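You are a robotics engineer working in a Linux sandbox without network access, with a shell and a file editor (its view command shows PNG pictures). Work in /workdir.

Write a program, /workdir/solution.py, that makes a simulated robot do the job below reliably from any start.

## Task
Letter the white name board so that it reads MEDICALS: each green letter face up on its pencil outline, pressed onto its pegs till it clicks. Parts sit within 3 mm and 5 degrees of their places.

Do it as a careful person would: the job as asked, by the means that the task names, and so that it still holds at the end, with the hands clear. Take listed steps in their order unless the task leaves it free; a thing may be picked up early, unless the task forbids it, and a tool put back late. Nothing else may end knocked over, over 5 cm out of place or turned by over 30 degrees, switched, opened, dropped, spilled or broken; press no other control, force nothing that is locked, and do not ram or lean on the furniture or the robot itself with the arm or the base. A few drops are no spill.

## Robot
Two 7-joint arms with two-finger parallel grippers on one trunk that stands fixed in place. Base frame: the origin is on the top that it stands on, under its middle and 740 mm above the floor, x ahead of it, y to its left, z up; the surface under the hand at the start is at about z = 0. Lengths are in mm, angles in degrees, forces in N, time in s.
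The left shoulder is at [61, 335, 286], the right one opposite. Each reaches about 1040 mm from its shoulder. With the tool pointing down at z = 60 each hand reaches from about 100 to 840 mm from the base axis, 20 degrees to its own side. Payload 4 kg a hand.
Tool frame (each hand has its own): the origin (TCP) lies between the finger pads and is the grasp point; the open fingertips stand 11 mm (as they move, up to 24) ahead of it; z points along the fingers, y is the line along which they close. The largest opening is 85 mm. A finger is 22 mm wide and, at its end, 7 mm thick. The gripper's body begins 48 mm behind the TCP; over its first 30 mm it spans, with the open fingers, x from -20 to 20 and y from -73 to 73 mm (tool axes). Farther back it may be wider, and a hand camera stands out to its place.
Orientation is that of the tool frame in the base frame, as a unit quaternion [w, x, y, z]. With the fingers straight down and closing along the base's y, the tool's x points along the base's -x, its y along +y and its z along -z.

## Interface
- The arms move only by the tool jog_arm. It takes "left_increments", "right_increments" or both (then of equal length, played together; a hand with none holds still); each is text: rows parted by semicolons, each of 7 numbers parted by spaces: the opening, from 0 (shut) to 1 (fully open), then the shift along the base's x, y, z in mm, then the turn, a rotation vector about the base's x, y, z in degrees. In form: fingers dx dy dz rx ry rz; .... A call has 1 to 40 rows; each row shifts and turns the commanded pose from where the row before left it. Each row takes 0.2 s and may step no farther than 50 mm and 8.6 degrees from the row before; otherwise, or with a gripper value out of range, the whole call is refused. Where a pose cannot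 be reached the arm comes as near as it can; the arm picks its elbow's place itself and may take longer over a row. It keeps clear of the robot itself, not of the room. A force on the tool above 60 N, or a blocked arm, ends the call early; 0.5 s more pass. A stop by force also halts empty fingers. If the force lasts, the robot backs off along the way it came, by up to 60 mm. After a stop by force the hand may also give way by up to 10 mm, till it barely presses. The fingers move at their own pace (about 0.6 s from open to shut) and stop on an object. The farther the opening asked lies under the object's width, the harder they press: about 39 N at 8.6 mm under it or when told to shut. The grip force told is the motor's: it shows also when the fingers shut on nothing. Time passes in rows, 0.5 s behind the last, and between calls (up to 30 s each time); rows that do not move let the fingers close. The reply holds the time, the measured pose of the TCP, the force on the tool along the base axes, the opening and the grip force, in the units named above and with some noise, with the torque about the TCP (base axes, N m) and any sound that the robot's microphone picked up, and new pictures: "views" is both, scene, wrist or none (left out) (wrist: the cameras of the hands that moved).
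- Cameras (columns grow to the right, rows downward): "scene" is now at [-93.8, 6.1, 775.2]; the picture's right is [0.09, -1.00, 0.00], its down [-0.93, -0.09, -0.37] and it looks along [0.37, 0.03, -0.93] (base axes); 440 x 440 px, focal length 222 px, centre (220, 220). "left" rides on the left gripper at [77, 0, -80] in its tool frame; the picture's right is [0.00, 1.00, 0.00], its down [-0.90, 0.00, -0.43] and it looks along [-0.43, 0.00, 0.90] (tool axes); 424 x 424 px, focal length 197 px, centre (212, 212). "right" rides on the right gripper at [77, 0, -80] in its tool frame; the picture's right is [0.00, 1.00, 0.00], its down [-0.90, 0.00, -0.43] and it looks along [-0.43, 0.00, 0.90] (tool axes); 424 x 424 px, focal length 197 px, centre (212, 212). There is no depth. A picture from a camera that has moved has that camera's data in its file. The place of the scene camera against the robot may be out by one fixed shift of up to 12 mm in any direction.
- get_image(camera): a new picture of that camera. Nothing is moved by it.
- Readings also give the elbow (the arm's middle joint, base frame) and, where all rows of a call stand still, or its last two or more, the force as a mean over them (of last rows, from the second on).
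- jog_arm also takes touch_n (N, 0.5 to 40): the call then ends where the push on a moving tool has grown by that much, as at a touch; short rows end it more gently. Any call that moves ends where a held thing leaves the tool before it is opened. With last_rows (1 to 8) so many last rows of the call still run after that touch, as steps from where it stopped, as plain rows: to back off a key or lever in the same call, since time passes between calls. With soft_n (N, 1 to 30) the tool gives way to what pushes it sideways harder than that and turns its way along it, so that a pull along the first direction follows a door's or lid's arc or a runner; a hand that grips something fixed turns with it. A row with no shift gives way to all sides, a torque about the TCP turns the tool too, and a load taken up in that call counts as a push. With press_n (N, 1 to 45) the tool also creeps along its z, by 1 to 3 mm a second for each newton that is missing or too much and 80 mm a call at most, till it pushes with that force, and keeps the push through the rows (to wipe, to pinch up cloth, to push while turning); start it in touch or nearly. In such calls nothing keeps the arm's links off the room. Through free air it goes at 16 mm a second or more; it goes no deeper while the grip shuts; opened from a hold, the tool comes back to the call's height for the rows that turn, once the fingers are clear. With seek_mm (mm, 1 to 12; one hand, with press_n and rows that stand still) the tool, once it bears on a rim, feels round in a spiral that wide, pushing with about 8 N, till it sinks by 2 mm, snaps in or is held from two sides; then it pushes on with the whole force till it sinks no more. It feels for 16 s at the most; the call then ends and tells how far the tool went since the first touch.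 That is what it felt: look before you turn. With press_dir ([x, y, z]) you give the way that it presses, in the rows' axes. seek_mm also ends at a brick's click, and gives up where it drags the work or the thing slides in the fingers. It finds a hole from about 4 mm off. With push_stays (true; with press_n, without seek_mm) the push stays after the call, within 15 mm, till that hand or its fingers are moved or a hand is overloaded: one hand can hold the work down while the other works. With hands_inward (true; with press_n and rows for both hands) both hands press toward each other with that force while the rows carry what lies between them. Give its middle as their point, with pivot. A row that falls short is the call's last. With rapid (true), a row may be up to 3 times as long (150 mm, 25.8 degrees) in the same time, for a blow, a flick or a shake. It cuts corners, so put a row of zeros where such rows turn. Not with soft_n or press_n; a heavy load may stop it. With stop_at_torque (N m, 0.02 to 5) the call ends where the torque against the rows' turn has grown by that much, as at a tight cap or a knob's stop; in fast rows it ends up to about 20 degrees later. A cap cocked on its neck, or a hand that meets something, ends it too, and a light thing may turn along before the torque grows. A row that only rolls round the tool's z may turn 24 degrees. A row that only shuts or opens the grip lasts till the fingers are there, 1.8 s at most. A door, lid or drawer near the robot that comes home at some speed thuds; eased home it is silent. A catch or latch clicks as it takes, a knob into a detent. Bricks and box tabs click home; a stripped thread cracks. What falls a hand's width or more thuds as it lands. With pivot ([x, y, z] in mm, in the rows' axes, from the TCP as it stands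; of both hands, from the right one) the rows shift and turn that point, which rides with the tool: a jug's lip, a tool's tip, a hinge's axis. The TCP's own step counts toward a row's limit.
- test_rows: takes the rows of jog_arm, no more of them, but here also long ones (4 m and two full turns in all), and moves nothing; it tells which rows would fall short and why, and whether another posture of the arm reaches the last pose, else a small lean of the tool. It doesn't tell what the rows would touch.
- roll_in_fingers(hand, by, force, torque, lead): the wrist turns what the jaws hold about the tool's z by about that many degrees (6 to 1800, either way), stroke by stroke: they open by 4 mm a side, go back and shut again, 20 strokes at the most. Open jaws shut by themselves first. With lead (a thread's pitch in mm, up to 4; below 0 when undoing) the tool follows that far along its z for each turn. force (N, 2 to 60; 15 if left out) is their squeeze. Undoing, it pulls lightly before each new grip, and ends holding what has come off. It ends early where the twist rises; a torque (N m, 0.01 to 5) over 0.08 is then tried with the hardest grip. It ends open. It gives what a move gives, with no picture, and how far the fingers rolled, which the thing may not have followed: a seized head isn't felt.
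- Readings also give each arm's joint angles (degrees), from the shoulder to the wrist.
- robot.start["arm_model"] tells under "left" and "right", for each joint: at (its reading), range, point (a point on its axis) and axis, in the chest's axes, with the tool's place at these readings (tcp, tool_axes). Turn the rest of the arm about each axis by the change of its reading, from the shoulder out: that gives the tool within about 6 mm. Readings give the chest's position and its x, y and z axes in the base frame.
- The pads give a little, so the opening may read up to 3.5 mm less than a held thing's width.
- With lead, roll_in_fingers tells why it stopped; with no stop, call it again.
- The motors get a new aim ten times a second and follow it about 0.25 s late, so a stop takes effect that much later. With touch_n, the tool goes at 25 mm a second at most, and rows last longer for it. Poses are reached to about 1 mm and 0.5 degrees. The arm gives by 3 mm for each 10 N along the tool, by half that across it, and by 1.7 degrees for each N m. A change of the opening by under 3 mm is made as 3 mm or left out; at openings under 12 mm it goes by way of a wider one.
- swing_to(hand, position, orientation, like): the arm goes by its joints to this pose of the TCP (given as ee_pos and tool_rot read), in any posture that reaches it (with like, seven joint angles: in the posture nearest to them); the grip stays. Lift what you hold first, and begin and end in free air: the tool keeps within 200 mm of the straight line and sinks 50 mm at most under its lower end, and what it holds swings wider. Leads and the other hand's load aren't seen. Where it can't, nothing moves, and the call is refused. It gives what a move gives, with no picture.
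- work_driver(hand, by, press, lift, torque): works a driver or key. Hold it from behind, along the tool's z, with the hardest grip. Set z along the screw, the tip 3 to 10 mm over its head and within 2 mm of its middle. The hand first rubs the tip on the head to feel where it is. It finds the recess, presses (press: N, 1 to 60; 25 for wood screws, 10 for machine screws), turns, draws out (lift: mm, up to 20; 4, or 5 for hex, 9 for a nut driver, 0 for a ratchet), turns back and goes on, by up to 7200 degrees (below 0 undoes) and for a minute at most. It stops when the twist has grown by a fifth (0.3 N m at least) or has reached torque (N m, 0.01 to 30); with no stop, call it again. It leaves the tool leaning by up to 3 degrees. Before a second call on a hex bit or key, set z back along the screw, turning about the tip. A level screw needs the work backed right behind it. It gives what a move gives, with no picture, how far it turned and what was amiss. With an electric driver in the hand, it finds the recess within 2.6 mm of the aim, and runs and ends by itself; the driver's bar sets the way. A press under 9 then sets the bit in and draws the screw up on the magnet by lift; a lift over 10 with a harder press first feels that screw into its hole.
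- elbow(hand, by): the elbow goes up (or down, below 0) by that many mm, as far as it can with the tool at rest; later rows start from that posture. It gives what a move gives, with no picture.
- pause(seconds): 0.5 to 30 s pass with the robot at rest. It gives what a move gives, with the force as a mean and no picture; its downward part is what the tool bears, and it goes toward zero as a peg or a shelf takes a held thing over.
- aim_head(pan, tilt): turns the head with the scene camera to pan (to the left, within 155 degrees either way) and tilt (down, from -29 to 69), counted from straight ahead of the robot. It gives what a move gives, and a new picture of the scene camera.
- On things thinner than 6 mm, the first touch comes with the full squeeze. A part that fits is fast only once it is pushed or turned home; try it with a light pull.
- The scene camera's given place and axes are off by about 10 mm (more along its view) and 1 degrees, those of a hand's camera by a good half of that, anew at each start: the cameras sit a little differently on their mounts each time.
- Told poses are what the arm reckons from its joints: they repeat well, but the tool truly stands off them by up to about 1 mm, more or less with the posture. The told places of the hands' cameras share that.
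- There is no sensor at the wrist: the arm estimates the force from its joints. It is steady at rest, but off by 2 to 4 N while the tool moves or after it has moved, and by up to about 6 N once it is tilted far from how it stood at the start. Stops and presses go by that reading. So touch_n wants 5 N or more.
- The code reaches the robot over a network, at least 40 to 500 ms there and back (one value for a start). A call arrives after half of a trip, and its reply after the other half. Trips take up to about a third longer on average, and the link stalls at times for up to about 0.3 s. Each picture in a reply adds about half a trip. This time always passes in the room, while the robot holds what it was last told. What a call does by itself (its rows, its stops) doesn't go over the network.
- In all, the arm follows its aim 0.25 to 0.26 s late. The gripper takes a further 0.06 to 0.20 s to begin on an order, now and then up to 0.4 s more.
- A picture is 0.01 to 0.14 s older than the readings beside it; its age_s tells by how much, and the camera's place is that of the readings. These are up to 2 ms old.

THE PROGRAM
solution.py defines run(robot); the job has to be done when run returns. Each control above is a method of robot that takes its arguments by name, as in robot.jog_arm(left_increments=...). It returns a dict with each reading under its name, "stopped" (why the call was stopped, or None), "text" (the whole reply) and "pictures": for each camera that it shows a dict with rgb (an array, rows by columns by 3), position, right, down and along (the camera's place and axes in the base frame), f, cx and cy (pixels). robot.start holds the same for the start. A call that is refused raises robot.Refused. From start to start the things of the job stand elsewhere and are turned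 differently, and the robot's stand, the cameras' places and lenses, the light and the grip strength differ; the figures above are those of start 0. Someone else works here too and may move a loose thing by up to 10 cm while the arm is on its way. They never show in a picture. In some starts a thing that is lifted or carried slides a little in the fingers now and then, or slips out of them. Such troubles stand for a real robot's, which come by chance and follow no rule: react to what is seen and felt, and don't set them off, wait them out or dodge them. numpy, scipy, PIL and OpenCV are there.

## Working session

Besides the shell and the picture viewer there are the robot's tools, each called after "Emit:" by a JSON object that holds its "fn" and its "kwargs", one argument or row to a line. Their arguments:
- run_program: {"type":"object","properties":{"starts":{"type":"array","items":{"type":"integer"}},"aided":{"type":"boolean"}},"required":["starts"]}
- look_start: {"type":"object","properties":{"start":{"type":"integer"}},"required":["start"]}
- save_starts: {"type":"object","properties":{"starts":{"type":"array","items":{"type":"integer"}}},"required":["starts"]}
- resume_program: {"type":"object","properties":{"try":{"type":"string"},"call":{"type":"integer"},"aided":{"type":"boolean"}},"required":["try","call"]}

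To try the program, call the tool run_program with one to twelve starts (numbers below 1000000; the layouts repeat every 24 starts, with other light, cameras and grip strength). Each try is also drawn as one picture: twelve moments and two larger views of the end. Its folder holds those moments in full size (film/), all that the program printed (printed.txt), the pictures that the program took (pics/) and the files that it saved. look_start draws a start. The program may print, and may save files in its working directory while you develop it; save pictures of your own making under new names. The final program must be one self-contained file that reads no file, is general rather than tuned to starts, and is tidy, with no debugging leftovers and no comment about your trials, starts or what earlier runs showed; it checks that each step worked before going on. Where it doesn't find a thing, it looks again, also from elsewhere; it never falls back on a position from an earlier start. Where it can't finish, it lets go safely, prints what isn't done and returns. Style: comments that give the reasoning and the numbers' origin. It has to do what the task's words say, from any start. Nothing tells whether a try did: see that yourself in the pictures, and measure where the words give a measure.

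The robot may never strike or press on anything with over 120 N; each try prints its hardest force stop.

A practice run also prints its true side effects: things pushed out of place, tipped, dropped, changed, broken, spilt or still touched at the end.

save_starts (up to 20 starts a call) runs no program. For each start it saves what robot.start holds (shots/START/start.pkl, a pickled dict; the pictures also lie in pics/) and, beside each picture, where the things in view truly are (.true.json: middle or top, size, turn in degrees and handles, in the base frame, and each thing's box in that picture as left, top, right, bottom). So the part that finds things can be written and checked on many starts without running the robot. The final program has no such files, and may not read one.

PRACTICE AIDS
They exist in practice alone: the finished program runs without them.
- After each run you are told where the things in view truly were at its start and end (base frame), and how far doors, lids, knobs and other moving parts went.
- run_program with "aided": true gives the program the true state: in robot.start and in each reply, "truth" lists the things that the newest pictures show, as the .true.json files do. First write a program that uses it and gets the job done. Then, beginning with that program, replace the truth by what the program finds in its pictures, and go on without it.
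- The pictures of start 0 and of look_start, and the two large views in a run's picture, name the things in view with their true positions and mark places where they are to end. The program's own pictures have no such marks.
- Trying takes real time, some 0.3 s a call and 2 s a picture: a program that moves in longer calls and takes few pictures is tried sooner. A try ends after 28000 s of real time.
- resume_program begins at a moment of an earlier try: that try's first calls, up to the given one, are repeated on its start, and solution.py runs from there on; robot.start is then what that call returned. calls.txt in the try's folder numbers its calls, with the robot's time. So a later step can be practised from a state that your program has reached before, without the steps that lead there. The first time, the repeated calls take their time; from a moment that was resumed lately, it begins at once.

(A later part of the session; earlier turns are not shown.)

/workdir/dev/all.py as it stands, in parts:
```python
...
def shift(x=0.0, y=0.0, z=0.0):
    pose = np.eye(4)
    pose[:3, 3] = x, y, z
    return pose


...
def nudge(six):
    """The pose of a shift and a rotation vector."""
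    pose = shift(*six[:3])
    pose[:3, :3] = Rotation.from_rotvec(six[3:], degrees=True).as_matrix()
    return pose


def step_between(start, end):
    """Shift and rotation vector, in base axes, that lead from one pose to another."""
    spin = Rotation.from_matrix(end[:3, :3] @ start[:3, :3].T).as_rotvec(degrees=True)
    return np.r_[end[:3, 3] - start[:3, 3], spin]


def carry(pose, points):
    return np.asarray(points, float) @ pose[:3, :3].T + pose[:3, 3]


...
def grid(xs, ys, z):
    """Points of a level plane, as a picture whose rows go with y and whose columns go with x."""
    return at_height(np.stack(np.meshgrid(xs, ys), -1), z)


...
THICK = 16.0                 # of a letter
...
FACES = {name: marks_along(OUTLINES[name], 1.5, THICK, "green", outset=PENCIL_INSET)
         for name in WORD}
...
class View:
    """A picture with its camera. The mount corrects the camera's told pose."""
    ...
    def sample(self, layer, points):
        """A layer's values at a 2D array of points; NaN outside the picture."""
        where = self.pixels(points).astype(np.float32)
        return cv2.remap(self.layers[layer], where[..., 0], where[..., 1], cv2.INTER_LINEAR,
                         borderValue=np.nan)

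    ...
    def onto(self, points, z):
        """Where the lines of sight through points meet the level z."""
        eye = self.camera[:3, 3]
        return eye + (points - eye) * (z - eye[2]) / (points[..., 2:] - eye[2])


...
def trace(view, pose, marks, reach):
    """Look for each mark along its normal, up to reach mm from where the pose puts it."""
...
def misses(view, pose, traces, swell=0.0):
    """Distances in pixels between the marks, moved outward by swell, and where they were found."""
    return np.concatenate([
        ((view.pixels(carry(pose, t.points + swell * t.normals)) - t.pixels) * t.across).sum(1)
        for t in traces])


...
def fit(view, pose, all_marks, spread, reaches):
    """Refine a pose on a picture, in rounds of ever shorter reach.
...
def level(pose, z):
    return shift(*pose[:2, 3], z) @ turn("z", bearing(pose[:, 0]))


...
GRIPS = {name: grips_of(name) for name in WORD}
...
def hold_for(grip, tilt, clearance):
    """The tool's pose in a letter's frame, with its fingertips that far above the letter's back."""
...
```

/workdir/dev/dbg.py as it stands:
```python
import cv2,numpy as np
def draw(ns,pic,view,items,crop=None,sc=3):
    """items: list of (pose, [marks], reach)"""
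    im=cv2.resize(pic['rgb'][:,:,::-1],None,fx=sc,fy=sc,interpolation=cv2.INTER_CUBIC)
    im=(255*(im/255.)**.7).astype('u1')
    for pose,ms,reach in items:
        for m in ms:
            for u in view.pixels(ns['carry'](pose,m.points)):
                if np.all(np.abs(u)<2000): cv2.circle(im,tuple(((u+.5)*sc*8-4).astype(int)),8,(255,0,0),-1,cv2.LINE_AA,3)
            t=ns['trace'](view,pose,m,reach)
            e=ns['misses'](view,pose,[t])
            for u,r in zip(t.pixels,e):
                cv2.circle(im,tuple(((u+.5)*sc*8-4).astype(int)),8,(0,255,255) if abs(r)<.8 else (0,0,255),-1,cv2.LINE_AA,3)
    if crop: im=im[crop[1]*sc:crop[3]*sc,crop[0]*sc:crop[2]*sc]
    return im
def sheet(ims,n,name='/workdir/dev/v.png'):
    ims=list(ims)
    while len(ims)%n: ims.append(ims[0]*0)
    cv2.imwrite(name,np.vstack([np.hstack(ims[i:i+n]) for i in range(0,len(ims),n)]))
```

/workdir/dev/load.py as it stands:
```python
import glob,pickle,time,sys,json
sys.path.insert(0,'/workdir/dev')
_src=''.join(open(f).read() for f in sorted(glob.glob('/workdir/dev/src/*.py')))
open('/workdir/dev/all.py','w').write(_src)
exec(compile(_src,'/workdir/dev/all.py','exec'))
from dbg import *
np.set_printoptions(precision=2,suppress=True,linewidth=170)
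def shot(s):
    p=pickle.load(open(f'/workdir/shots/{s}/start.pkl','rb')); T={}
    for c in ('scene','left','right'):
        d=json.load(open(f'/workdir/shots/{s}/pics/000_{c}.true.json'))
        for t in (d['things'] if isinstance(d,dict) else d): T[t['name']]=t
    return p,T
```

Emit:
{"fn": "run_program", "kwargs": {
  "starts": [0,11],
  "aided": true
}}

```text
start 0: the program ran to its end; ended at 388 s after 197 calls; force stops 0; side effects: none; picture: runs/008_start0/film.png
truly, at the start (base frame, mm): name board middle [206.0, -38.0, 13.0], turned -83.0 degrees; letter m middle [402.0, -133.0, 8.0], turned 145.0 degrees; letter e middle [546.0, -142.0, 8.0], turned -65.0 degrees; letter d middle [331.0, 397.0, 8.0], turned 163.0 degrees; letter i middle [349.0, -5.0, 7.0], turned 163.0 degrees; letter c middle [357.0, -275.0, 8.0], turned 60.0 degrees; letter a middle [453.0, -248.0, 8.0], turned -30.0 degrees; letter l middle [424.0, 125.0, 8.0], turned 94.0 degrees; letter s middle [509.0, 89.0, 8.0], turned -1.0 degrees; cross screwdriver middle [348.0, -405.0, 15.0], turned -180.0 degrees; steel parts dish middle [640.0, -20.0, 21.0], turned 90.0 degrees; spring clamp middle [670.0, 181.0, 12.0], turned -110.0 degrees; name slat middle [468.0, -540.0, 6.0], turned -90.0 degrees; hours slat middle [406.0, -550.0, 6.0], turned -90.0 degrees; insulating tape middle [660.0, -190.0, 10.0], turned 90.0 degrees; door sign board middle [293.0, -590.0, 12.0], turned -90.0 degrees
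truly, at the end (base frame, mm): name board middle [206.0, -38.0, 13.0], turned -83.0 degrees; letter m middle [402.0, -133.0, 8.0], turned 145.0 degrees; letter e middle [546.0, -142.0, 8.0], turned -65.0 degrees; letter d middle [331.0, 397.0, 8.0], turned 163.0 degrees; letter i middle [349.0, -5.0, 7.0], turned 163.0 degrees; letter c middle [357.0, -275.0, 8.0], turned 60.0 degrees; letter a middle [473.0, -176.0, 8.0], turned -21.0 degrees; letter l middle [424.0, 125.0, 8.0], turned 94.0 degrees; letter s middle [509.0, 89.0, 8.0], turned -1.0 degrees
[5 t20] board [  0.89   0.88 326.37] [-6.34  2.81  4.32 -0.32  0.53  0.82]
[7 t25] board [  0.68   0.89 256.23] [-6.56 -0.76  5.22 -0.67  0.01 -0.01]
[9 t31] board [  0.75   0.88 263.48] [10.62 -7.1   5.23  0.41  0.46  0.06]
[9 t31] calibrated right [-0.84  6.81  6.97  0.44  0.22  0.68] [206.04 -38.71  18.     0.     0.   -83.72] 0.2671062717984714
[9 t31] read {'M': ([401.6, -134.4, 0.0], 0), 'I': ([356.1, -7.0, 6.5], 90)}
[9 t31] read {}
[9 t31] read {}
[12 t41] board [  0.95   0.94 521.15] [ 0.06  8.1  -5.3   0.54 -0.04  0.4 ]
[14 t45] board [  0.78   0.95 431.94] [-5.17 -4.17 -6.09  0.2   0.54 -0.03]
[16 t51] board [  0.71   0.87 336.82] [10.79 -0.54 -5.24  0.28 -0.39  0.04]
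[16 t51] calibrated left [ 3.18 -1.2  -7.83  0.47 -0.08  0.4 ] [206.17 -37.94  18.     0.     0.   -83.71] 0.3134853809993381
[16 t51] read {'M': ([401.5, -134.2, 0.0], 0), 'I': ([356.3, -8.8, 6.5], 90)}
[16 t51] read {'I': ([356.4, -6.8, 6.5], 90)}
[16 t51] read {}
[19 t60] read {'C': ([356.4, -275.1, 0.0], 0), 'A': ([452.6, -249.2, 0.0], 0), 'M': ([402.9, -133.7, 0.0], 0)}
[22 t67] read {'S': ([509.5, 88.4, 0.0], 0), 'L': ([424.9, 125.3, 0.0], 0)}
[24 t70] read {'D': ([332.2, 397.6, 0.0], 0)}
[27 t77] read {'E': ([543.4, -143.8, -4.8], 0)}

start 11: the program ran to its end; ended at 453 s after 197 calls; force stops 0; side effects: none; picture: runs/008_start11/film.png
truly, at the start (base frame, mm): name board middle [263.0, 112.0, 13.0], turned -91.0 degrees; letter m middle [409.0, 177.0, 8.0], turned -25.0 degrees; letter e middle [348.0, -172.0, 8.0], turned 116.0 degrees; letter d middle [495.0, 338.0, 8.0], turned -90.0 degrees; letter i middle [494.0, -102.0, 7.0], turned 178.0 degrees; letter c middle [600.0, -151.0, 8.0], turned -109.0 degrees; letter a middle [427.0, 88.0, 8.0], turned -69.0 degrees; letter l middle [423.0, 392.0, 8.0], turned 88.0 degrees; letter s middle [427.0, -44.0, 8.0], turned -57.0 degrees; cross screwdriver middle [348.0, -255.0, 15.0], turned -180.0 degrees; name slat middle [468.0, -390.0, 6.0], turned -90.0 degrees; hours slat middle [406.0, -400.0, 6.0], turned -90.0 degrees; insulating tape middle [660.0, -40.0, 10.0], turned 90.0 degrees; leaflet middle [632.0, -480.0, 133.0], turned -90.0 degrees; door sign board middle [293.0, -440.0, 12.0], turned -90.0 degrees; steel parts dish middle [640.0, 130.0, 21.0], turned 90.0 degrees
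truly, at the end (base frame, mm): name board middle [263.0, 112.0, 13.0], turned -91.0 degrees; letter m middle [409.0, 177.0, 8.0], turned -25.0 degrees; letter e middle [348.0, -172.0, 8.0], turned 116.0 degrees; letter d middle [495.0, 338.0, 8.0], turned -90.0 degrees; letter i middle [494.0, -102.0, 7.0], turned 178.0 degrees; letter c middle [600.0, -151.0, 8.0], turned -109.0 degrees; letter a middle [427.0, 88.0, 8.0], turned -69.0 degrees; letter l middle [423.0, 392.0, 8.0], turned 88.0 degrees; letter s middle [427.0, -44.0, 8.0], turned -57.0 degrees
[5 t22] board [  0.83   0.82 306.62] [  1.38 -11.16  -8.37   0.22  -0.69  -0.49]
[7 t28] board [  0.65   0.86 215.36] [-1.69  0.17 -9.63  0.83 -0.14  0.1 ]
[9 t35] board [  0.73   0.95 251.35] [-3.32 -3.1  -8.84 -0.45 -0.37  0.  ]
[9 t35] calibrated right [ 0.93  1.62 -7.18 -0.5  -0.7   0.33] [262.3  112.76  18.    -0.    -0.   -90.97] 0.2933272170442519
[9 t35] read {'A': ([426.1, 86.6, 0.0], 0), 'M': ([409.0, 176.1, 0.0], 0)}
[9 t35] read {}
[9 t35] read {}
[12 t44] board [  0.91   0.92 500.19] [ 1.27  2.2  -5.06  0.21 -0.27  0.47]
[14 t48] board [  0.79   0.86 424.73] [-2.89 -2.1  -5.52  0.17  0.15 -0.03]
[16 t54] board [  0.81   0.87 458.26] [ 3.99  0.44 -4.75  0.06 -0.16  0.02]
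[16 t54] calibrated left [ 0.58  2.19 -5.21  0.18  0.14  0.12] [263.34 113.22  18.    -0.    -0.   -90.52] 0.32582075657146825
[16 t54] read {'S': ([427.7, -43.7, 0.0], 0), 'A': ([427.5, 88.2, 0.0], 0), 'M': ([409.7, 177.6, 0.0], 0)}
[16 t54] read {'M': ([409.6, 177.6, 0.0], 0)}
[16 t54] read {}
[19 t63] read {'E': ([347.2, -172.4, 0.0], 0), 'I': ([502.3, -102.6, 6.5], 90), 'S': ([427.5, -44.9, 0.0], 0)}
[22 t71] read {'L': ([423.1, 393.1, 0.0], 0)}
[24 t74] read {'D': ([496.5, 339.0, 0.0], 0)}
[24 t74] via left 0.44 0.11 0.3 [  0. -12.   0.   0.   0.  12.   0.]
[27 t80] read {'C': ([601.2, -150.1, 0.0], 0)}
[169 t392] via right 4.0 0.13 0.3 [20.  0.  0.  0.  0.  0.  0.]
[196 t443] via right 0.32 0.13 0.3 [20.  0.  0.  0.  0.  0.  0.]
```

```bash
cd /workdir; cat > dev/t10.py <<'EOF'
exec(open('dev/load.py').read())
S=[(r,)+s for r in ('008_start0','008_start11') for s in pickle.load(open(f'runs/{r}/faces.pkl','rb'))]
ims=[]
data={}
for name in 'MEDCALS':
    acc=[];
    for r,n,pose,hand,mount,pic in S:
        if n!=name: continue
        v=View(pic,mount); pose=level(pose,0)
        f=fit(v,pose,[FACES[name]],(3,3,.7,.1,.1,4,.2),(5,3,2,2))
        if f.share<.6: print(r,name,'bad',f.share); continue
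        data.setdefault(name,[]).append((v,f.pose))
        print(r,name,hand,step_between(pose,f.pose),round(f.share,2))
        g=grid(np.arange(-32,32,.125),np.arange(32,-32,-.125),THICK)
        im=v.sample('green',carry(f.pose,g)); acc.append(im/np.nanpercentile(im,85))
    m=np.nanmedian(acc,0); im=cv2.cvtColor(np.clip(m*200,0,255).astype('u1'),cv2.COLOR_GRAY2BGR)
    for p in FACES[name].points: cv2.circle(im,(int((p[0]+32)*8),int((32-p[1])*8)),1,(0,0,255),-1)
    ims.append(im)
sheet(ims,4)
EOF
python3 dev/t10.py
```

```text
008_start0 M left [ 0.03  1.87 -0.27  0.04 -0.03  0.2 ] 0.95
008_start0 M left [ 0.39  1.12 -0.37  0.02 -0.    0.22] 0.96
008_start0 M left [ 0.07  0.85 -0.34  0.02 -0.01  0.23] 0.94
008_start0 M left [-0.43  0.62 -0.59  0.01  0.03  0.19] 0.93
008_start0 M left [-1.    0.51 -0.26 -0.02  0.02  0.2 ] 0.94
008_start0 M left [-1.47  1.06 -0.03 -0.02  0.02  0.22] 0.94
008_start0 M left [-1.07  1.6  -0.33 -0.02  0.02  0.19] 0.95
008_start11 M left [ 0.37 -0.46  0.02  0.03 -0.01 -0.02] 0.95
008_start11 M left [ 0.02 -0.32  0.36  0.06 -0.03 -0.11] 0.95
008_start11 M left [-0.21 -0.28 -0.2   0.04 -0.03  0.13] 0.96
008_start11 M left [-0.23 -0.28 -0.03  0.03  0.    0.22] 0.97
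008_start11 M left [-0.33  0.24  0.14 -0.01  0.01  0.08] 0.96
008_start11 M left [-0.02  0.14  0.15 -0.09  0.04  0.03] 0.95
008_start11 M left [ 0.25  0.1   0.21 -0.02  0.01  0.07] 0.94
008_start11 M left [ 0.33 -0.08  0.11 -0.01  0.02 -0.05] 0.98
008_start0 E right [ 3.03  2.46 -1.24 -0.02  0.   -0.05] 0.99
008_start0 E right [ 2.4   2.48 -1.02 -0.02  0.02  0.02] 0.99
008_start0 E right [ 2.02  1.8  -1.03 -0.05 -0.01  0.04] 1.0
008_start0 E right [ 1.74  1.23 -1.51 -0.06  0.04 -0.05] 1.0
008_start0 E right [ 2.52  0.6  -1.5   0.    0.02  0.08] 1.0
008_start0 E right [ 3.18  1.25 -0.42  0.06  0.01  0.06] 1.0
008_start0 E right [ 3.39  1.3  -0.87  0.04  0.01  0.05] 1.0
008_start0 E right [ 3.4   2.08 -1.09  0.04 -0.02  0.01] 1.0
008_start11 E left [ 1.01 -0.28 -0.86  0.04 -0.01  0.47] 1.0
008_start11 E left [ 0.21 -0.4  -0.97  0.02  0.01  0.44] 1.0
008_start11 E left [-0.21  0.38 -1.06 -0.02 -0.01  0.55] 1.0
008_start11 E left [ 0.27  1.23 -0.55 -0.02 -0.02  0.56] 1.0
008_start11 E left [ 0.85  1.28 -0.5  -0.03 -0.01  0.53] 1.0
008_start11 E left [ 1.61  1.3  -0.19 -0.01  0.    0.54] 1.0
008_start11 E left [ 1.78  0.66 -0.5  -0.    0.03  0.65] 1.0
008_start0 D left [-0.8   0.6  -0.94  0.   -0.01 -0.16] 1.0
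008_start0 D left [-0.43  0.42 -0.68  0.    0.01 -0.21] 0.96
008_start0 D left [-0.45 -0.21 -0.93 -0.01 -0.   -0.2 ] 1.0
008_start0 D left [-0.43 -0.52 -0.77  0.    0.02 -0.06] 1.0
008_start0 D left [-0.87 -0.73 -0.74 -0.02  0.   -0.16] 1.0
008_start0 D left [-1.51 -0.57 -0.55 -0.01  0.   -0.07] 1.0
008_start0 D left [-1.58 -0.2  -0.79 -0.02 -0.01 -0.16] 1.0
008_start11 D left [ 0.21 -0.65 -0.41  0.01  0.02 -0.23] 1.0
008_start11 D left [-0.22 -1.01 -0.52  0.02  0.01 -0.19] 1.0
008_start11 D left [-0.87 -0.86 -0.73 -0.   -0.01 -0.34] 0.99
008_start11 D left [-1.07 -0.36 -0.38 -0.   -0.03 -0.24] 1.0
008_start11 D left [-0.66  0.14 -0.38 -0.   -0.01 -0.19] 1.0
008_start11 D left [-0.51  0.27  0.2   0.    0.   -0.24] 1.0
008_start11 D left [ 0.01  0.21 -0.09 -0.    0.01 -0.34] 1.0
008_start0 C left [ 0.39  1.19 -0.36 -0.    0.01  0.29] 1.0
008_start0 C left [ 0.64  0.86 -0.24 -0.01 -0.01  0.39] 1.0
008_start0 C left [ 0.52  0.1  -0.45  0.   -0.01  0.5 ] 1.0
008_start0 C left [ 0.38  0.29 -0.22  0.   -0.01  0.55] 0.99
008_start0 C left [-0.56 -0.01 -0.41  0.01  0.    0.44] 1.0
008_start0 C left [-0.94  0.43 -0.45 -0.    0.    0.21] 1.0
008_start0 C left [-0.69  1.04 -0.5   0.01  0.01  0.17] 1.0
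008_start0 C left [-0.06  1.43 -0.23  0.    0.01  0.45] 1.0
008_start11 C right [-0.59  0.71  0.02  0.01 -0.    0.02] 1.0
008_start11 C right [-1.32  0.82  0.28  0.02  0.01 -0.28] 1.0
008_start11 C right [-1.55  0.22  0.06  0.    0.01  0.07] 0.98
008_start11 C right [-1.59 -0.16  0.2  -0.    0.    0.03] 1.0
008_start11 C right [-1.11 -0.53  0.02 -0.01  0.   -0.12] 1.0
008_start11 C right [-0.65 -0.64 -0.27  0.01 -0.   -0.2 ] 1.0
008_start11 C right [-0.33 -0.14  0.08  0.01  0.   -0.59] 1.0
008_start11 C right [-0.37  0.42  0.18  0.02 -0.   -0.34] 1.0
008_start0 A bad 0.0
008_start0 A bad 0.0
008_start0 A bad 0.0
008_start0 A bad 0.0
008_start0 A bad 0.0
008_start0 A bad 0.0
008_start0 A bad 0.0
008_start11 A left [ 0.02 -1.13 -0.53  0.01 -0.01 -0.28] 0.99
008_start11 A left [-0.61 -0.77 -0.7   0.01 -0.01 -0.15] 0.98
008_start11 A left [-0.61 -0.12 -0.39 -0.01 -0.02  0.17] 0.99
008_start11 A left [-0.67  0.42 -0.12 -0.02 -0.01  0.06] 0.99
008_start11 A left [-0.09  0.92 -0.51 -0.01  0.    0.05] 0.99
008_start11 A left [ 0.72  0.38 -0.39 -0.    0.03 -0.1 ] 0.99
008_start11 A left [ 0.58 -0.16 -0.23 -0.    0.01 -0.08] 0.99
008_start0 L left [ 0.23  1.   -0.66 -0.01  0.    0.28] 1.0
008_start0 L left [ 0.41  0.7  -0.48  0.01 -0.03  0.17] 1.0
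008_start0 L left [ 0.33  0.42 -0.13  0.01 -0.02  0.11] 1.0
008_start0 L left [-0.25 -0.16 -0.43  0.02 -0.03  0.31] 1.0
008_start0 L left [-0.99  0.   -0.75  0.01  0.01  0.27] 1.0
008_start0 L left [-1.08  0.44 -0.41  0.    0.01  0.34] 1.0
008_start0 L left [-0.9   0.89 -0.39 -0.    0.02  0.07] 1.0
008_start11 L left [ 0.29 -0.21 -0.11  0.    0.01  0.02] 1.0
008_start11 L left [-0.09 -0.7  -0.56 -0.01 -0.    0.04] 1.0
008_start11 L left [-0.34 -0.7  -0.43  0.01 -0.03  0.  ] 1.0
008_start11 L left [-0.53 -0.02 -0.03  0.01 -0.04  0.12] 1.0
008_start11 L left [-0.41  0.19 -0.51  0.01 -0.03  0.29] 1.0
008_start11 L left [-0.18  0.44  0.04  0.03 -0.    0.22] 1.0
008_start11 L left [ 0.68  0.47 -0.56  0.01  0.02  0.02] 1.0
008_start0 S left [ 0.    1.17 -0.68  0.    0.01  0.2 ] 1.0
008_start0 S left [ 0.42  0.74 -0.54  0.    0.01  0.09] 1.0
008_start0 S left [ 0.18  0.42 -0.88 -0.    0.    0.28] 1.0
008_start0 S left [ 0.07  0.01 -0.4   0.    0.    0.34] 1.0
008_start0 S left [-0.48  0.42 -0.63 -0.01 -0.01  0.2 ] 1.0
008_start0 S left [-0.83  0.67 -0.42 -0.   -0.    0.33] 1.0
008_start0 S left [-0.71  1.35 -0.62  0.   -0.    0.27] 1.0
008_start11 S left [ 0.06  0.8  -0.31  0.02 -0.01  0.56] 1.0
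008_start11 S left [-0.54  0.59 -0.46  0.02 -0.01  0.29] 1.0
008_start11 S left [-0.93  1.09 -0.28  0.01 -0.02  0.26] 1.0
008_start11 S left [-0.05  1.4   0.07 -0.   -0.    0.21] 1.0
008_start11 S left [ 0.01  1.77 -0.01 -0.02 -0.    0.64] 1.0
008_start11 S left [ 0.54  1.54 -0.05 -0.02  0.01  0.56] 1.0
008_start11 S left [ 0.57  0.99 -0.01 -0.01  0.01  0.39] 1.0
```

View /workdir/dev/v.png

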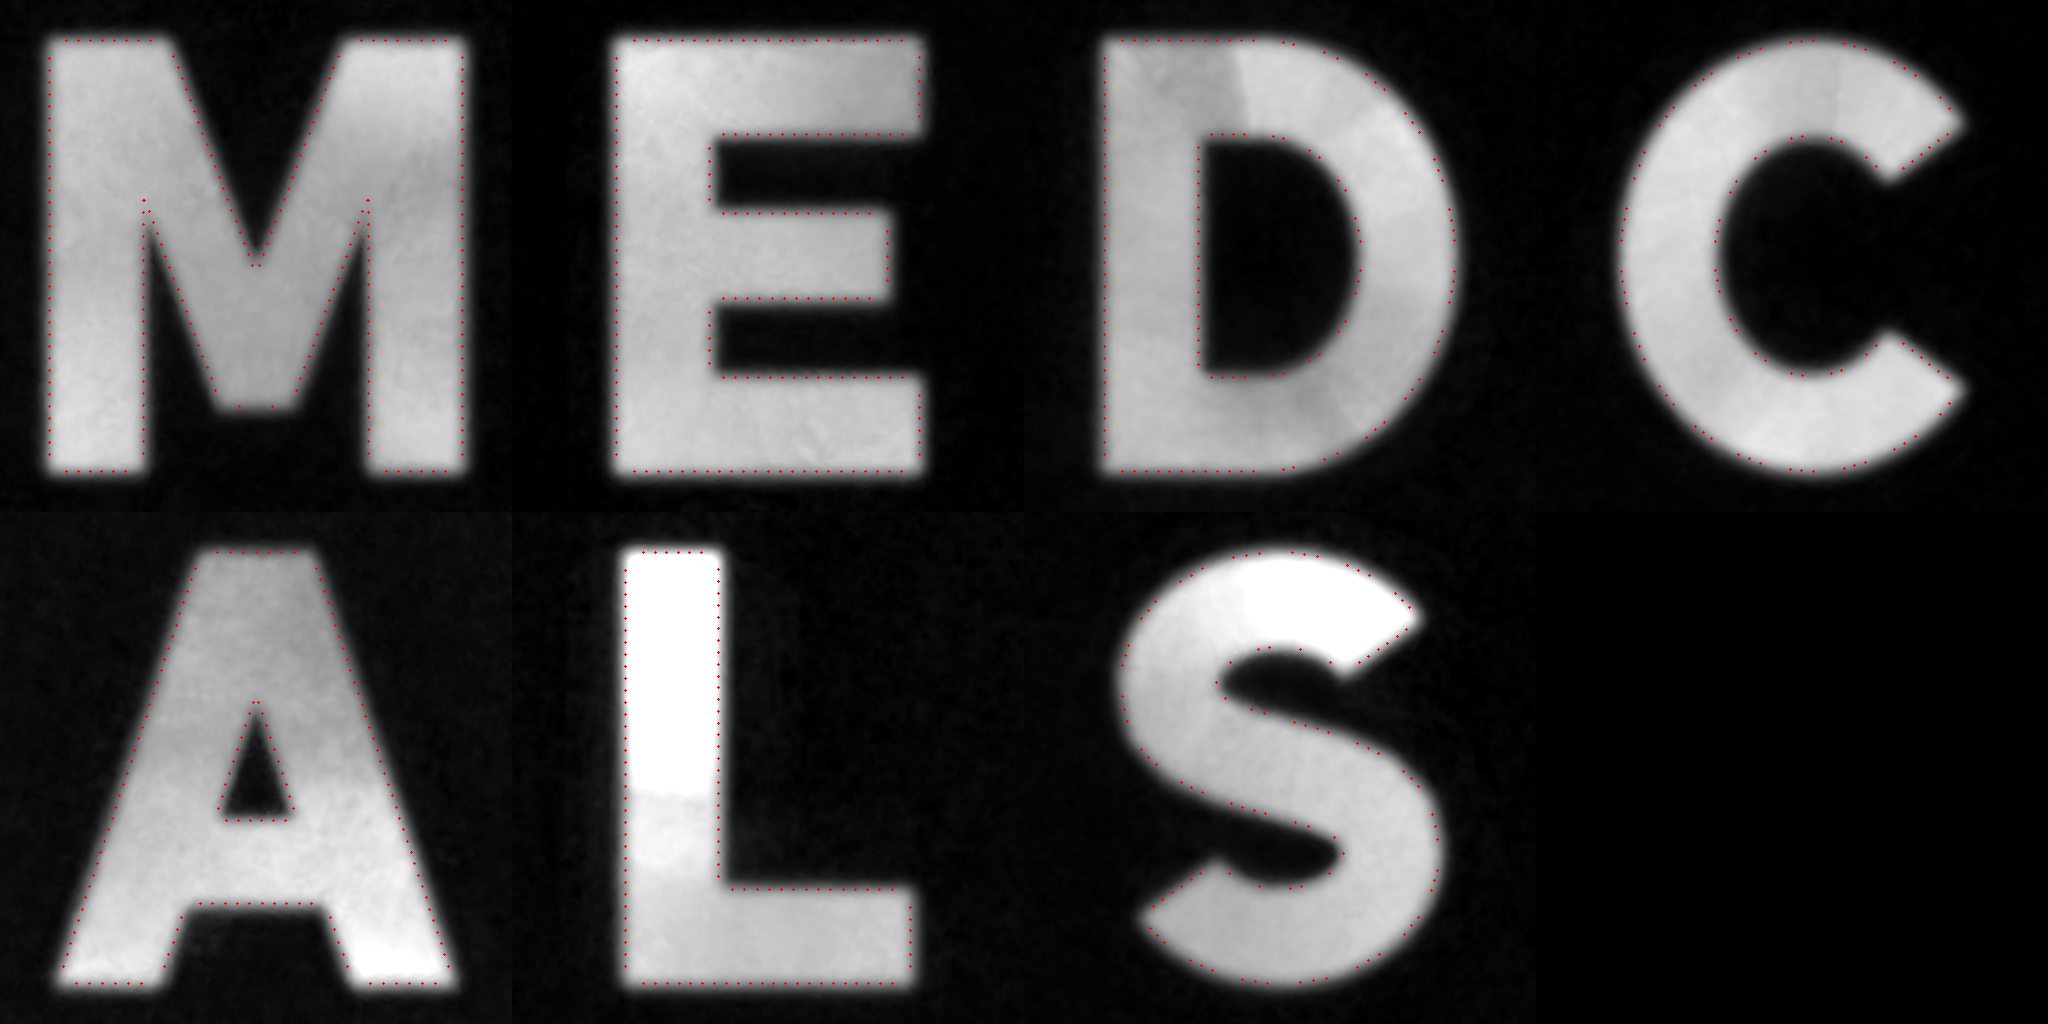

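```bash
cd /workdir; cat > dev/t11.py <<'EOF'
exec(open('dev/load.py').read())
S=[(r,)+s for r in ('008_start0','008_start11') for s in pickle.load(open(f'runs/{r}/faces.pkl','rb'))]
for gamma in (1,2.2):
  print('gamma',gamma)
  off={}
  for name in 'MEDCALS':
    res={}; sw=[]; zs=[]; pos={}
    for r,n,pose,hand,mount,pic in S:
        if n!=name: continue
        v=View(pic,mount); pose=level(pose,0)
        if gamma!=1:
            R,G,B=cv2.split(255*(pic['rgb'].astype('f4')/255)**gamma); v.layers['green']=2*(G-(R+B)/2)
        f=fit(v,pose,[FACES[name]],(3,3,.7,.1,.1,4,.2),(5,3,2,2))
        if f.share<.6: continue
        t=trace(v,f.pose,FACES[name],2)
        e0=misses(v,f.pose,[t]); e1=misses(v,f.pose,[t],1.0); d=-e0/(e1-e0)
        sw.append(np.median(d)); zs.append(f.pose[2,3])
        pos.setdefault((r,hand),[]).append((v.onto(carry(f.pose,(0,0,16)),16),v.camera))
        for p,x,nn in zip(t.points,d-np.median(d),t.normals): res.setdefault(tuple(nn.round(2)[:2])+(round(float(p@nn),1),),[]).append((x,*p[:2]))
    for k,l in pos.items():
        A=[];b=[]
        for p,c in l:
            ex=c[:2,0]; ey=np.array([-ex[1],ex[0]])
            A+=[[1,0,ex[0],ey[0]],[0,1,ex[1],ey[1]]]; b+=list(p[:2])
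        off.setdefault(k,[]).append(np.linalg.lstsq(A,b,rcond=None)[0][2:])
    print(name,'swell',np.mean(sw).round(2),'z',np.mean(zs).round(2),np.std(zs).round(2))
    print('   ',' '.join('(%.0f,%.0f):%+.2f'%(*np.mean(l,0)[1:],np.median(np.array(l)[:,0])) for k,l in res.items()))
  for k,l in off.items(): print(k,np.array(l).round(2).tolist())
EOF
python3 dev/t11.py
```

```text
gamma 1
M swell 0.25 z -0.1 0.26
    (0,-19):+0.06 (9,-6):+0.12 (14,-10):-0.00 (-0,-27):-0.17 (26,0):-0.00 (-0,27):-0.04 (5,12):-0.02 (-5,12):-0.00 (-26,-0):+0.01 (-14,-10):+0.00 (-9,-6):+0.11
E swell 0.38 z -0.89 0.38
    (0,-27):+0.00 (19,0):-0.09 (6,-15):-0.04 (-7,0):+0.10 (4,-5):+0.15 (15,-0):-0.11 (4,5):+0.16 (6,15):-0.05 (-0,27):-0.01 (-19,-0):-0.01
D swell 0.3 z -0.55 0.31
    (-12,-27):-0.06 (1,-27):+0.06 (6,-25):+0.04 (12,-22):+0.01 (17,-17):+0.03 (20,-11):+0.00 (22,-4):-0.02 (22,4):-0.04 (20,11):+0.01 (17,17):+0.04 (12,22):+0.06 (6,25):+0.07 (1,27):+0.07 (-12,27):-0.06 (-22,-0):+0.01 (-6,15):+0.10 (-0,15):-0.08 (4,13):-0.06 (8,9):+0.01 (10,3):+0.03 (10,-3):-0.00 (8,-9):+0.01 (4,-13):-0.08 (-0,-15):-0.07 (-6,-15):+0.09 (-10,0):+0.00
C swell 0.26 z -0.14 0.25
    (-9,3):+0.01 (-7,9):+0.01 (-4,13):-0.01 (1,15):-0.01 (6,14):-0.03 (10,12):+0.03 (17,13):-0.00 (19,19):+0.03 (14,23):+0.01 (8,26):-0.05 (1,27):-0.05 (-5,25):-0.04 (-11,22):+0.01 (-16,17):-0.02 (-19,11):+0.01 (-21,4):-0.00 (-21,-4):+0.03 (-19,-11):+0.01 (-16,-17):-0.04 (-11,-22):+0.04 (-5,-25):+0.01 (1,-27):-0.04 (8,-26):-0.04 (14,-23):-0.00 (19,-19):+0.04 (17,-13):+0.00 (10,-12):+0.04 (6,-14):+0.02 (1,-15):-0.04 (-4,-13):+0.01 (-7,-9):+0.03 (-9,-3):+0.04
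A swell 0.3 z -0.41 0.18
    (10,-22):-0.01 (-0,-27):-0.05 (16,0):+0.02 (0,27):-0.01 (-16,0):-0.02 (-10,-22):-0.03 (-0,-17):+0.04 (0,-7):+0.03 (-3,1):+0.04 (3,1):+0.12
L swell 0.3 z -0.39 0.23
    (0,-27):-0.02 (18,-21):+0.11 (6,-15):+0.01 (-6,6):+0.00 (-12,27):-0.11 (-18,-0):+0.01
S swell 0.29 z -0.37 0.28
    (15,21):+0.06 (10,25):-0.00 (3,27):-0.02 (-4,27):-0.10 (-11,24):-0.04 (-16,20):-0.00 (-19,14):+0.02 (-19,7):-0.01 (-16,1):-0.03 (-11,-2):+0.01 (-4,-5):+0.02 (3,-7):+0.01 (7,-9):+0.15 (8,-11):+0.16 (6,-13):+0.09 (2,-15):+0.06 (-3,-15):+0.07 (-6,-13):+0.07 (-13,-15):-0.02 (-15,-21):+0.03 (-10,-25):+0.03 (-3,-27):-0.06 (4,-27):-0.06 (11,-24):-0.03 (16,-20):+0.05 (19,-14):+0.02 (19,-7):-0.02 (16,-1):-0.02 (11,2):+0.01 (4,5):+0.00 (-3,7):+0.02 (-7,9):+0.10 (-8,11):+0.10 (-6,13):+0.00 (-2,15):+0.02 (3,15):+0.02 (6,13):+0.03 (13,15):-0.07
('008_start0', 'left') [[0.49, 0.82], [0.49, 0.97], [0.4, 0.86], [0.43, 0.89], [0.38, 0.87]]
('008_start11', 'left') [[0.02, -0.39], [0.1, -0.54], [0.09, -0.45], [0.01, -0.58], [0.05, -0.38], [-0.03, -0.5]]
('008_start0', 'right') [[0.39, -0.08]]
('008_start11', 'right') [[0.3, -0.67]]
gamma 2.2
M swell 0.12 z 0.34 0.21
    (0,-19):+0.12 (9,-6):+0.04 (14,-9):+0.01 (-0,-27):-0.09 (26,0):+0.00 (-0,27):-0.02 (5,12):-0.01 (-5,12):-0.01 (-26,-0):-0.00 (-14,-9):-0.01 (-9,-6):+0.04
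E swell 0.21 z -0.29 0.22
    (0,-27):-0.00 (19,0):-0.05 (6,-15):-0.04 (-7,0):+0.06 (4,-5):+0.07 (15,-0):-0.12 (4,5):+0.08 (6,15):-0.02 (-0,27):+0.00 (-19,-0):-0.02
D swell 0.16 z -0.01 0.2
    (-12,-27):-0.08 (1,-27):+0.02 (6,-25):+0.05 (12,-22):+0.04 (17,-17):+0.07 (20,-11):+0.06 (22,-4):+0.00 (22,4):+0.00 (20,11):+0.02 (17,17):+0.04 (12,22):+0.02 (6,25):+0.07 (1,27):+0.05 (-12,27):-0.07 (-22,-0):+0.01 (-6,15):+0.09 (-0,15):-0.10 (4,13):-0.02 (8,9):-0.02 (10,3):+0.03 (10,-3):+0.04 (8,-9):-0.01 (4,-13):-0.03 (-0,-15):-0.13 (-6,-15):+0.09 (-10,0):-0.02
C swell 0.15 z 0.31 0.22
    (-9,3):+0.00 (-7,9):-0.02 (-4,13):-0.02 (1,15):-0.06 (6,14):-0.07 (10,12):+0.01 (17,13):+0.05 (19,19):+0.05 (14,23):-0.03 (8,26):-0.09 (1,27):-0.05 (-5,25):-0.00 (-11,22):+0.06 (-16,17):+0.02 (-19,11):+0.05 (-21,4):+0.05 (-21,-4):+0.04 (-19,-11):+0.01 (-16,-17):-0.07 (-11,-22):+0.04 (-5,-25):-0.04 (1,-27):-0.10 (8,-26):-0.05 (14,-23):+0.01 (19,-19):+0.07 (17,-13):+0.04 (10,-12):-0.04 (6,-14):-0.01 (1,-15):-0.09 (-4,-13):-0.03 (-7,-9):+0.00 (-9,-3):+0.05
A swell 0.16 z 0.07 0.11
    (10,-22):+0.01 (-0,-27):-0.02 (16,0):+0.00 (0,27):-0.04 (-16,0):-0.00 (-10,-22):+0.01 (-0,-17):+0.02 (0,-7):-0.01 (-3,2):+0.00 (3,2):+0.01
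L swell 0.2 z -0.01 0.25
    (0,-27):-0.04 (18,-21):+0.09 (6,-15):-0.04 (-6,6):+0.02 (-12,27):-0.07 (-18,-0):+0.02
S swell 0.13 z 0.29 0.23
    (15,21):+0.09 (10,25):+0.01 (3,27):-0.03 (-4,27):-0.07 (-11,24):+0.02 (-16,20):+0.01 (-19,14):+0.04 (-19,7):-0.03 (-16,1):-0.04 (-11,-2):-0.02 (-4,-5):-0.05 (3,-7):-0.06 (7,-9):-0.02 (8,-11):+0.03 (6,-13):+0.04 (2,-15):+0.02 (-3,-15):+0.03 (-6,-13):+0.01 (-13,-15):+0.00 (-15,-21):+0.02 (-10,-25):+0.06 (-3,-27):-0.07 (4,-27):-0.08 (11,-24):+0.00 (16,-20):+0.06 (19,-14):+0.04 (19,-7):+0.01 (16,-1):+0.01 (11,2):-0.01 (4,5):-0.07 (-3,7):-0.15 (-7,9):-0.06 (-8,11):-0.06 (-6,13):-0.04 (-2,15):+0.02 (3,15):+0.04 (6,13):+0.05 (13,15):+0.00
('008_start0', 'left') [[0.49, 0.61], [0.49, 0.8], [0.39, 0.67], [0.43, 0.7], [0.39, 0.73]]
('008_start11', 'left') [[0.04, -0.49], [0.08, -0.63], [0.09, -0.54], [0.02, -0.66], [0.08, -0.5], [-0.02, -0.61]]
('008_start0', 'right') [[0.38, -0.22]]
('008_start11', 'right') [[0.3, -0.77]]
```

```bash
cd /workdir; cat > dev/t8.py <<'EOF'
exec(open('dev/load.py').read())
C=pickle.load(open('runs/007_start0/calls.pkl','rb'))
mount=nudge(np.array([-2.16,6.42,6.81,0.51,0.36,0.1]))
def pose_at(i,h='right'):
    while not (isinstance(C[i][2],dict) and h+'_ee_pos' in C[i][2]): i-=1
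    r=C[i][2]; p=shift(*r[h+'_ee_pos']); p[:3,:3]=Rotation.from_quat(np.roll(r[h+'_tool_rot'],-1)).as_matrix(); return p
for gamma in (1,1.5,2.2):
  print(gamma)
  for ii,name,grip,tilt in (((19,21,37),'M',GRIPS['M'][3],0),((49,51,53,55,57,59),'C',GRIPS['C'][1],0),((88,90,92,94,96,98),'A',GRIPS['A'][1],10)):
    L=[]
    for i in ii:
        pic=C[i][2]['pictures']['right']; v=View(pic,mount)
        R,G,B=cv2.split(255*(pic['rgb'].astype('f4')/255)**gamma); v.layers['green']=(1+(gamma-1)/1.2)*(G-(R+B)/2)
        exp=pose_at(i)@inv(hold_for(grip,tilt,3.0))
        f=fit(v,exp,[FACES[name]],(2,2,1.5,1,1,2,.3),(5,3,2,2))
        t=trace(v,f.pose,FACES[name],2); e0=misses(v,f.pose,[t]); e1=misses(v,f.pose,[t],1.0); d=-e0/(e1-e0)
        L.append(np.r_[step_between(np.eye(4),inv(exp)@f.pose),f.share,np.median(d),np.std(d)])
    print(name,np.mean(L,0),np.std(L,0)[:6])
EOF
python3 dev/t8.py
```

```text
1
M [ 0.74 -0.4  -0.16  0.    0.24  0.59  0.89  0.01  0.18] [0.06 0.25 0.16 0.24 0.03 0.05]
C [ 0.21 -0.52 -0.1   0.42  0.38 -0.25  0.94  0.06  0.22] [0.21 0.12 0.27 0.08 0.06 0.05]
A [-4.55 -0.84 -4.2   0.11 20.11 -0.4   0.95  0.27  0.26] [0.12 0.24 0.22 0.25 0.17 0.21]
1.5
M [ 0.75 -0.26  0.21  0.46  0.18  0.55  0.82  0.12  0.23] [0.09 0.19 0.13 0.04 0.11 0.05]
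C [ 0.58 -0.66  0.04  0.06 -0.63 -0.18  0.89  0.17  0.21] [0.15 0.13 0.14 0.18 0.09 0.11]
A [-4.36 -0.91 -3.75 -0.16 19.32 -0.64  0.98  0.26  0.18] [0.08 0.26 0.19 0.12 0.06 0.07]
2.2
M [ 0.73 -0.33  0.67  0.36  0.26  0.58  0.78  0.28  0.23] [0.1  0.2  0.11 0.21 0.18 0.09]
C [ 0.5  -0.6   0.57  0.12 -1.03 -0.25  0.83  0.35  0.18] [0.14 0.11 0.14 0.2  0.19 0.1 ]
A [-5.16 -0.8  -2.05 -0.31 19.2  -0.85  0.91  0.15  0.26] [0.24 0.26 0.38 0.17 0.14 0.09]
```

```bash
cd /workdir; sed -i "s/GRIPS\['A'\]\[1\],10)/GRIPS['A'][1],-10)/" dev/t8.py; python3 dev/t8.py | grep -v "^[MC]"; cat >> dev/t8.py <<'EOF'
ims=[]
for i in (83,98):
    pic=C[i][2]['pictures']['right']; v=View(pic,mount)
    exp=pose_at(i if i>90 else 85)@inv(hold_for(grip,-10,3.0))
    f=fit(v,exp,[FACES['A']],(2,2,1.5,1,1,2,.3),(5,3,2,2)); print(i,step_between(np.eye(4),inv(exp)@f.pose),f.pose[:3,3])
    t=trace(v,f.pose,FACES[name],2); e0=misses(v,f.pose,[t]); e1=misses(v,f.pose,[t],1.0); d=-e0/(e1-e0)
    res={}
    for p,x,nn in zip(t.points,d,t.normals): res.setdefault(tuple(nn.round(2)[:2])+(round(float(p@nn),1),),[]).append((x,*p[:2]))
    print('   ',' '.join('(%.0f,%.0f):%+.2f'%(*np.mean(l,0)[1:],np.median(np.array(l)[:,0])) for k,l in res.items()))
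for i in range(84,90):
    print(i,C[i][0],pose_at(i)[:3,3],[t for t in (C[i][2].get('truth') or []) if t['name']=='letter a'])
EOF
python3 dev/t8.py | tail -10 | cut -c1-330
```

```text
1
A [ 2.02 -0.84 -1.38  0.16  0.15 -0.37  0.95  0.26  0.26] [0.2  0.24 0.2  0.21 0.19 0.26]
1.5
A [ 1.98 -0.9  -0.86 -0.07 -0.59 -0.69  0.98  0.25  0.17] [0.11 0.26 0.14 0.1  0.07 0.09]
2.2
A [ 0.76 -0.8   0.39 -0.19 -0.74 -0.92  0.91  0.16  0.26] [0.26 0.26 0.22 0.15 0.11 0.11]
83 [ 0.91  0.82 -1.44  0.28 -0.07 -0.01] [ 452.48 -249.13   -1.39]
    (10,-22):+0.26 (-0,-27):+0.29 (16,0):+0.40 (0,27):+0.37 (-16,0):+0.43 (-10,-22):+0.47 (-0,-17):+0.54 (0,-7):+0.50 (-3,1):+0.60 (3,1):+0.44
98 [ 2.34 -0.72 -1.62  0.23  0.11 -0.24] [ 194.19 -117.05   27.95]
    (10,-22):+0.07 (-0,-27):+0.20 (16,0):+0.22 (0,27):+0.29 (-16,0):+0.29 (-10,-22):+0.09 (-0,-17):+0.52 (0,-7):+0.34 (-3,1):+0.98 (3,1):+0.12
84 jog_arm [ 442.1 -244.2   24.7] [{'name': 'letter a', 'centre': [453.0, -248.0, 8.0], 'size': [50.0, 54.0, 16.0], 'yaw': -30.0, 'tilt': 0, 'foot_top_z': [0.0, 16.0]}]
85 jog_arm [ 442.1 -244.2   25. ] [{'name': 'letter a', 'centre': [452.0, -250.0, 8.0], 'size': [50.0, 54.0, 16.0], 'yaw': -31.0, 'tilt': 0, 'foot_top_z': [0.0, 16.0]}]
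86 jog_arm [ 441.7 -243.7   94.8] [{'name': 'letter a', 'centre': [452.0, -250.0, 78.0], 'size': [50.0, 54.0, 16.0], 'yaw': -31.0, 'tilt': 0, 'foot_top_z': [70.0, 86.0]}]
87 swing_to [ 193.9 -106.1   96.7] [{'name': 'letter a', 'centre': [195.0, -117.0, 80.0], 'size': [50.0, 54.0, 16.0], 'yaw': -84.0, 'tilt': 0, 'foot_top_z': [72.0, 88.0]}]
88 get_image [ 193.9 -106.1   96.7] [{'name': 'letter a', 'centre': [195.0, -117.0, 80.0], 'size': [50.0, 54.0, 16.0], 'yaw': -84.0, 'tilt': 0, 'foot_top_z': [72.0, 88.0]}]
89 jog_arm [ 193.4 -104.5   54.5] [{'name': 'letter a', 'centre': [195.0, -116.0, 38.0], 'size': [50.0, 54.0, 16.0], 'yaw': -83.0, 'tilt': 1, 'foot_top_z': [29.0, 46.0]}]
```

```bash
cd /workdir; cat > dev/t12.py <<'EOF'
exec(open('dev/load.py').read())
C=pickle.load(open('runs/007_start0/calls.pkl','rb'))
mount=nudge(np.array([-2.16,6.42,6.81,0.51,0.36,0.1]))
def pose_at(i,h='right'):
    while not (isinstance(C[i][2],dict) and h+'_ee_pos' in C[i][2]): i-=1
    r=C[i][2]; p=shift(*r[h+'_ee_pos']); p[:3,:3]=Rotation.from_quat(np.roll(r[h+'_tool_rot'],-1)).as_matrix(); return p
i=98; pic=C[i][2]['pictures']['right']; v=View(pic,mount)
for k,c in zip('RGB',cv2.split(pic['rgb'].astype('f4'))): v.layers[k]=c
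exp=pose_at(i)@inv(hold_for(GRIPS['A'][1],-10,3.0))
f=fit(v,exp,[FACES['A']],(2,2,.1,.1,.1,2,.3),(5,3,2,2)); print(step_between(np.eye(4),inv(exp)@f.pose))
m=FACES['A']; keys=[tuple(n.round(2)[:2])+(round(float(p@n),1),) for p,n in zip(m.points,m.normals)]
off=np.arange(-2.4,2.5,.4); np.set_printoptions(precision=0)
print(off*10)
for k in dict.fromkeys(keys):
    sel=np.array([q==k for q in keys]); P=m.points[sel]; N=m.normals[sel]
    if len(P)>8: P=P[len(P)//4:-len(P)//4]; N=N[:len(P)]
    sp=carry(f.pose,P[:,None]+N[:,None]*off[:,None])
    print(P.mean(0)[:2])
    for c in ('R','G','B','green'): print('   ',c.ljust(5),v.sample(c,sp).mean(0))
EOF
python3 dev/t12.py
```

```text
[ 2.37 -0.78 -1.61  0.02  0.02 -0.41]
[-24. -20. -16. -12.  -8.  -4.  -0.   4.   8.  12.  16.  20.  24.]
[ 10. -22.]
    R     [23. 24. 25. 27. 28. 23. 17. 13. 11. 11. 12. 14. 16.]
    G     [69. 69. 69. 68. 65. 56. 44. 34. 27. 23. 21. 21. 21.]
    B     [35. 36. 37. 38. 38. 32. 25. 19. 16. 15. 16. 17. 18.]
    green [40. 39. 38. 36. 33. 28. 23. 18. 14. 10.  7.  5.  4.]
[  0. -27.]
    R     [ 17.  17.  17.  17.  19.  23.  38.  61.  89. 107. 112. 116. 119.]
    G     [ 65.  64.  64.  64.  62.  61.  66.  79.  98. 109. 111. 114. 116.]
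    B     [ 32.  31.  31.  31.  31.  33.  44.  63.  88. 103. 107. 111. 114.]
    green [40. 40. 40. 39. 37. 33. 25. 17.  9.  4.  1. -0. -0.]
[16.  0.]
    R     [ 23.  24.  24.  25.  28.  35.  49.  67.  91. 113. 126. 132. 133.]
    G     [ 67.  66.  65.  63.  62.  65.  72.  84. 101. 118. 127. 130. 130.]
    B     [ 34.  34.  34.  33.  34.  39.  49.  65.  85. 105. 116. 120. 121.]
    green [38. 37. 36. 34. 31. 27. 23. 18. 13.  9.  6.  4.  2.]
[ 0. 27.]
    R     [19. 19. 18. 18. 18. 19. 21. 25. 30. 35. 30. 23. 18.]
    G     [54. 52. 52. 51. 50. 48. 45. 42. 42. 42. 34. 27. 22.]
    B     [28. 28. 27. 27. 26. 26. 27. 28. 31. 35. 29. 23. 19.]
    green [30. 29. 29. 28. 28. 25. 21. 16. 11.  7.  5.  4.  3.]
[-16.   0.]
    R     [20. 20. 21. 22. 23. 24. 22. 18. 16. 17. 18. 20. 20.]
    G     [60. 60. 60. 61. 60. 57. 50. 40. 33. 30. 29. 29. 29.]
    B     [30. 30. 31. 31. 32. 32. 29. 23. 19. 19. 20. 21. 21.]
    green [35. 35. 35. 34. 32. 29. 25. 20. 16. 12. 10.  9.  9.]
[-10. -22.]
    R     [13. 13. 13. 14. 17. 25. 38. 55. 70. 75. 75. 70. 62.]
    G     [44. 43. 42. 40. 39. 43. 51. 64. 75. 77. 75. 69. 61.]
    B     [21. 21. 20. 19. 21. 27. 38. 54. 67. 72. 71. 66. 58.]
    green [27. 26. 25. 23. 21. 17. 13. 10.  6.  4.  2.  1.  1.]
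[ -1. -17.]
    R     [21. 20. 20. 20. 22. 24. 24. 18. 12. 11. 13. 15. 16.]
    G     [59. 59. 59. 59. 59. 58. 54. 41. 27. 20. 19. 19. 19.]
    B     [30. 29. 29. 30. 31. 32. 31. 23. 16. 13. 14. 16. 16.]
    green [34. 34. 34. 33. 32. 30. 26. 20. 13.  8.  5.  4.  3.]
[ 0. -7.]
    R     [20. 20. 21. 21. 23. 26. 18.  9.  1.  0.  0.  1.  2.]
    G     [61. 60. 60. 61. 60. 60. 47. 30. 13.  9.  7.  9. 11.]
    B     [31. 31. 31. 31. 32. 34. 25. 13.  2.  1.  1.  2.  4.]
    green [35. 35. 35. 34. 33. 30. 25. 19. 12.  8.  6.  7.  8.]
[-3.  1.]
    R     [20. 20. 20. 21. 23. 25. 25. 19.  9.  3.  0.  0.  0.]
    G     [61. 61. 61. 62. 63. 63. 60. 48. 32. 19.  9.  5.  5.]
    B     [30. 30. 30. 31. 33. 34. 34. 26. 15.  6.  1.  0.  0.]
    green [36. 36. 36. 36. 35. 33. 30. 26. 21. 14.  8.  5.  4.]
[2. 2.]
    R     [22. 23. 25. 26. 25. 19. 10.  4.  0.  0.  1.  3.  5.]
    G     [66. 66. 66. 65. 60. 49. 35. 21. 11.  8.  9. 11. 15.]
    B     [34. 34. 35. 36. 34. 26. 16.  7.  2.  1.  2.  4.  7.]
    green [38. 38. 36. 34. 31. 26. 22. 16. 10.  8.  8.  8.  9.]
```

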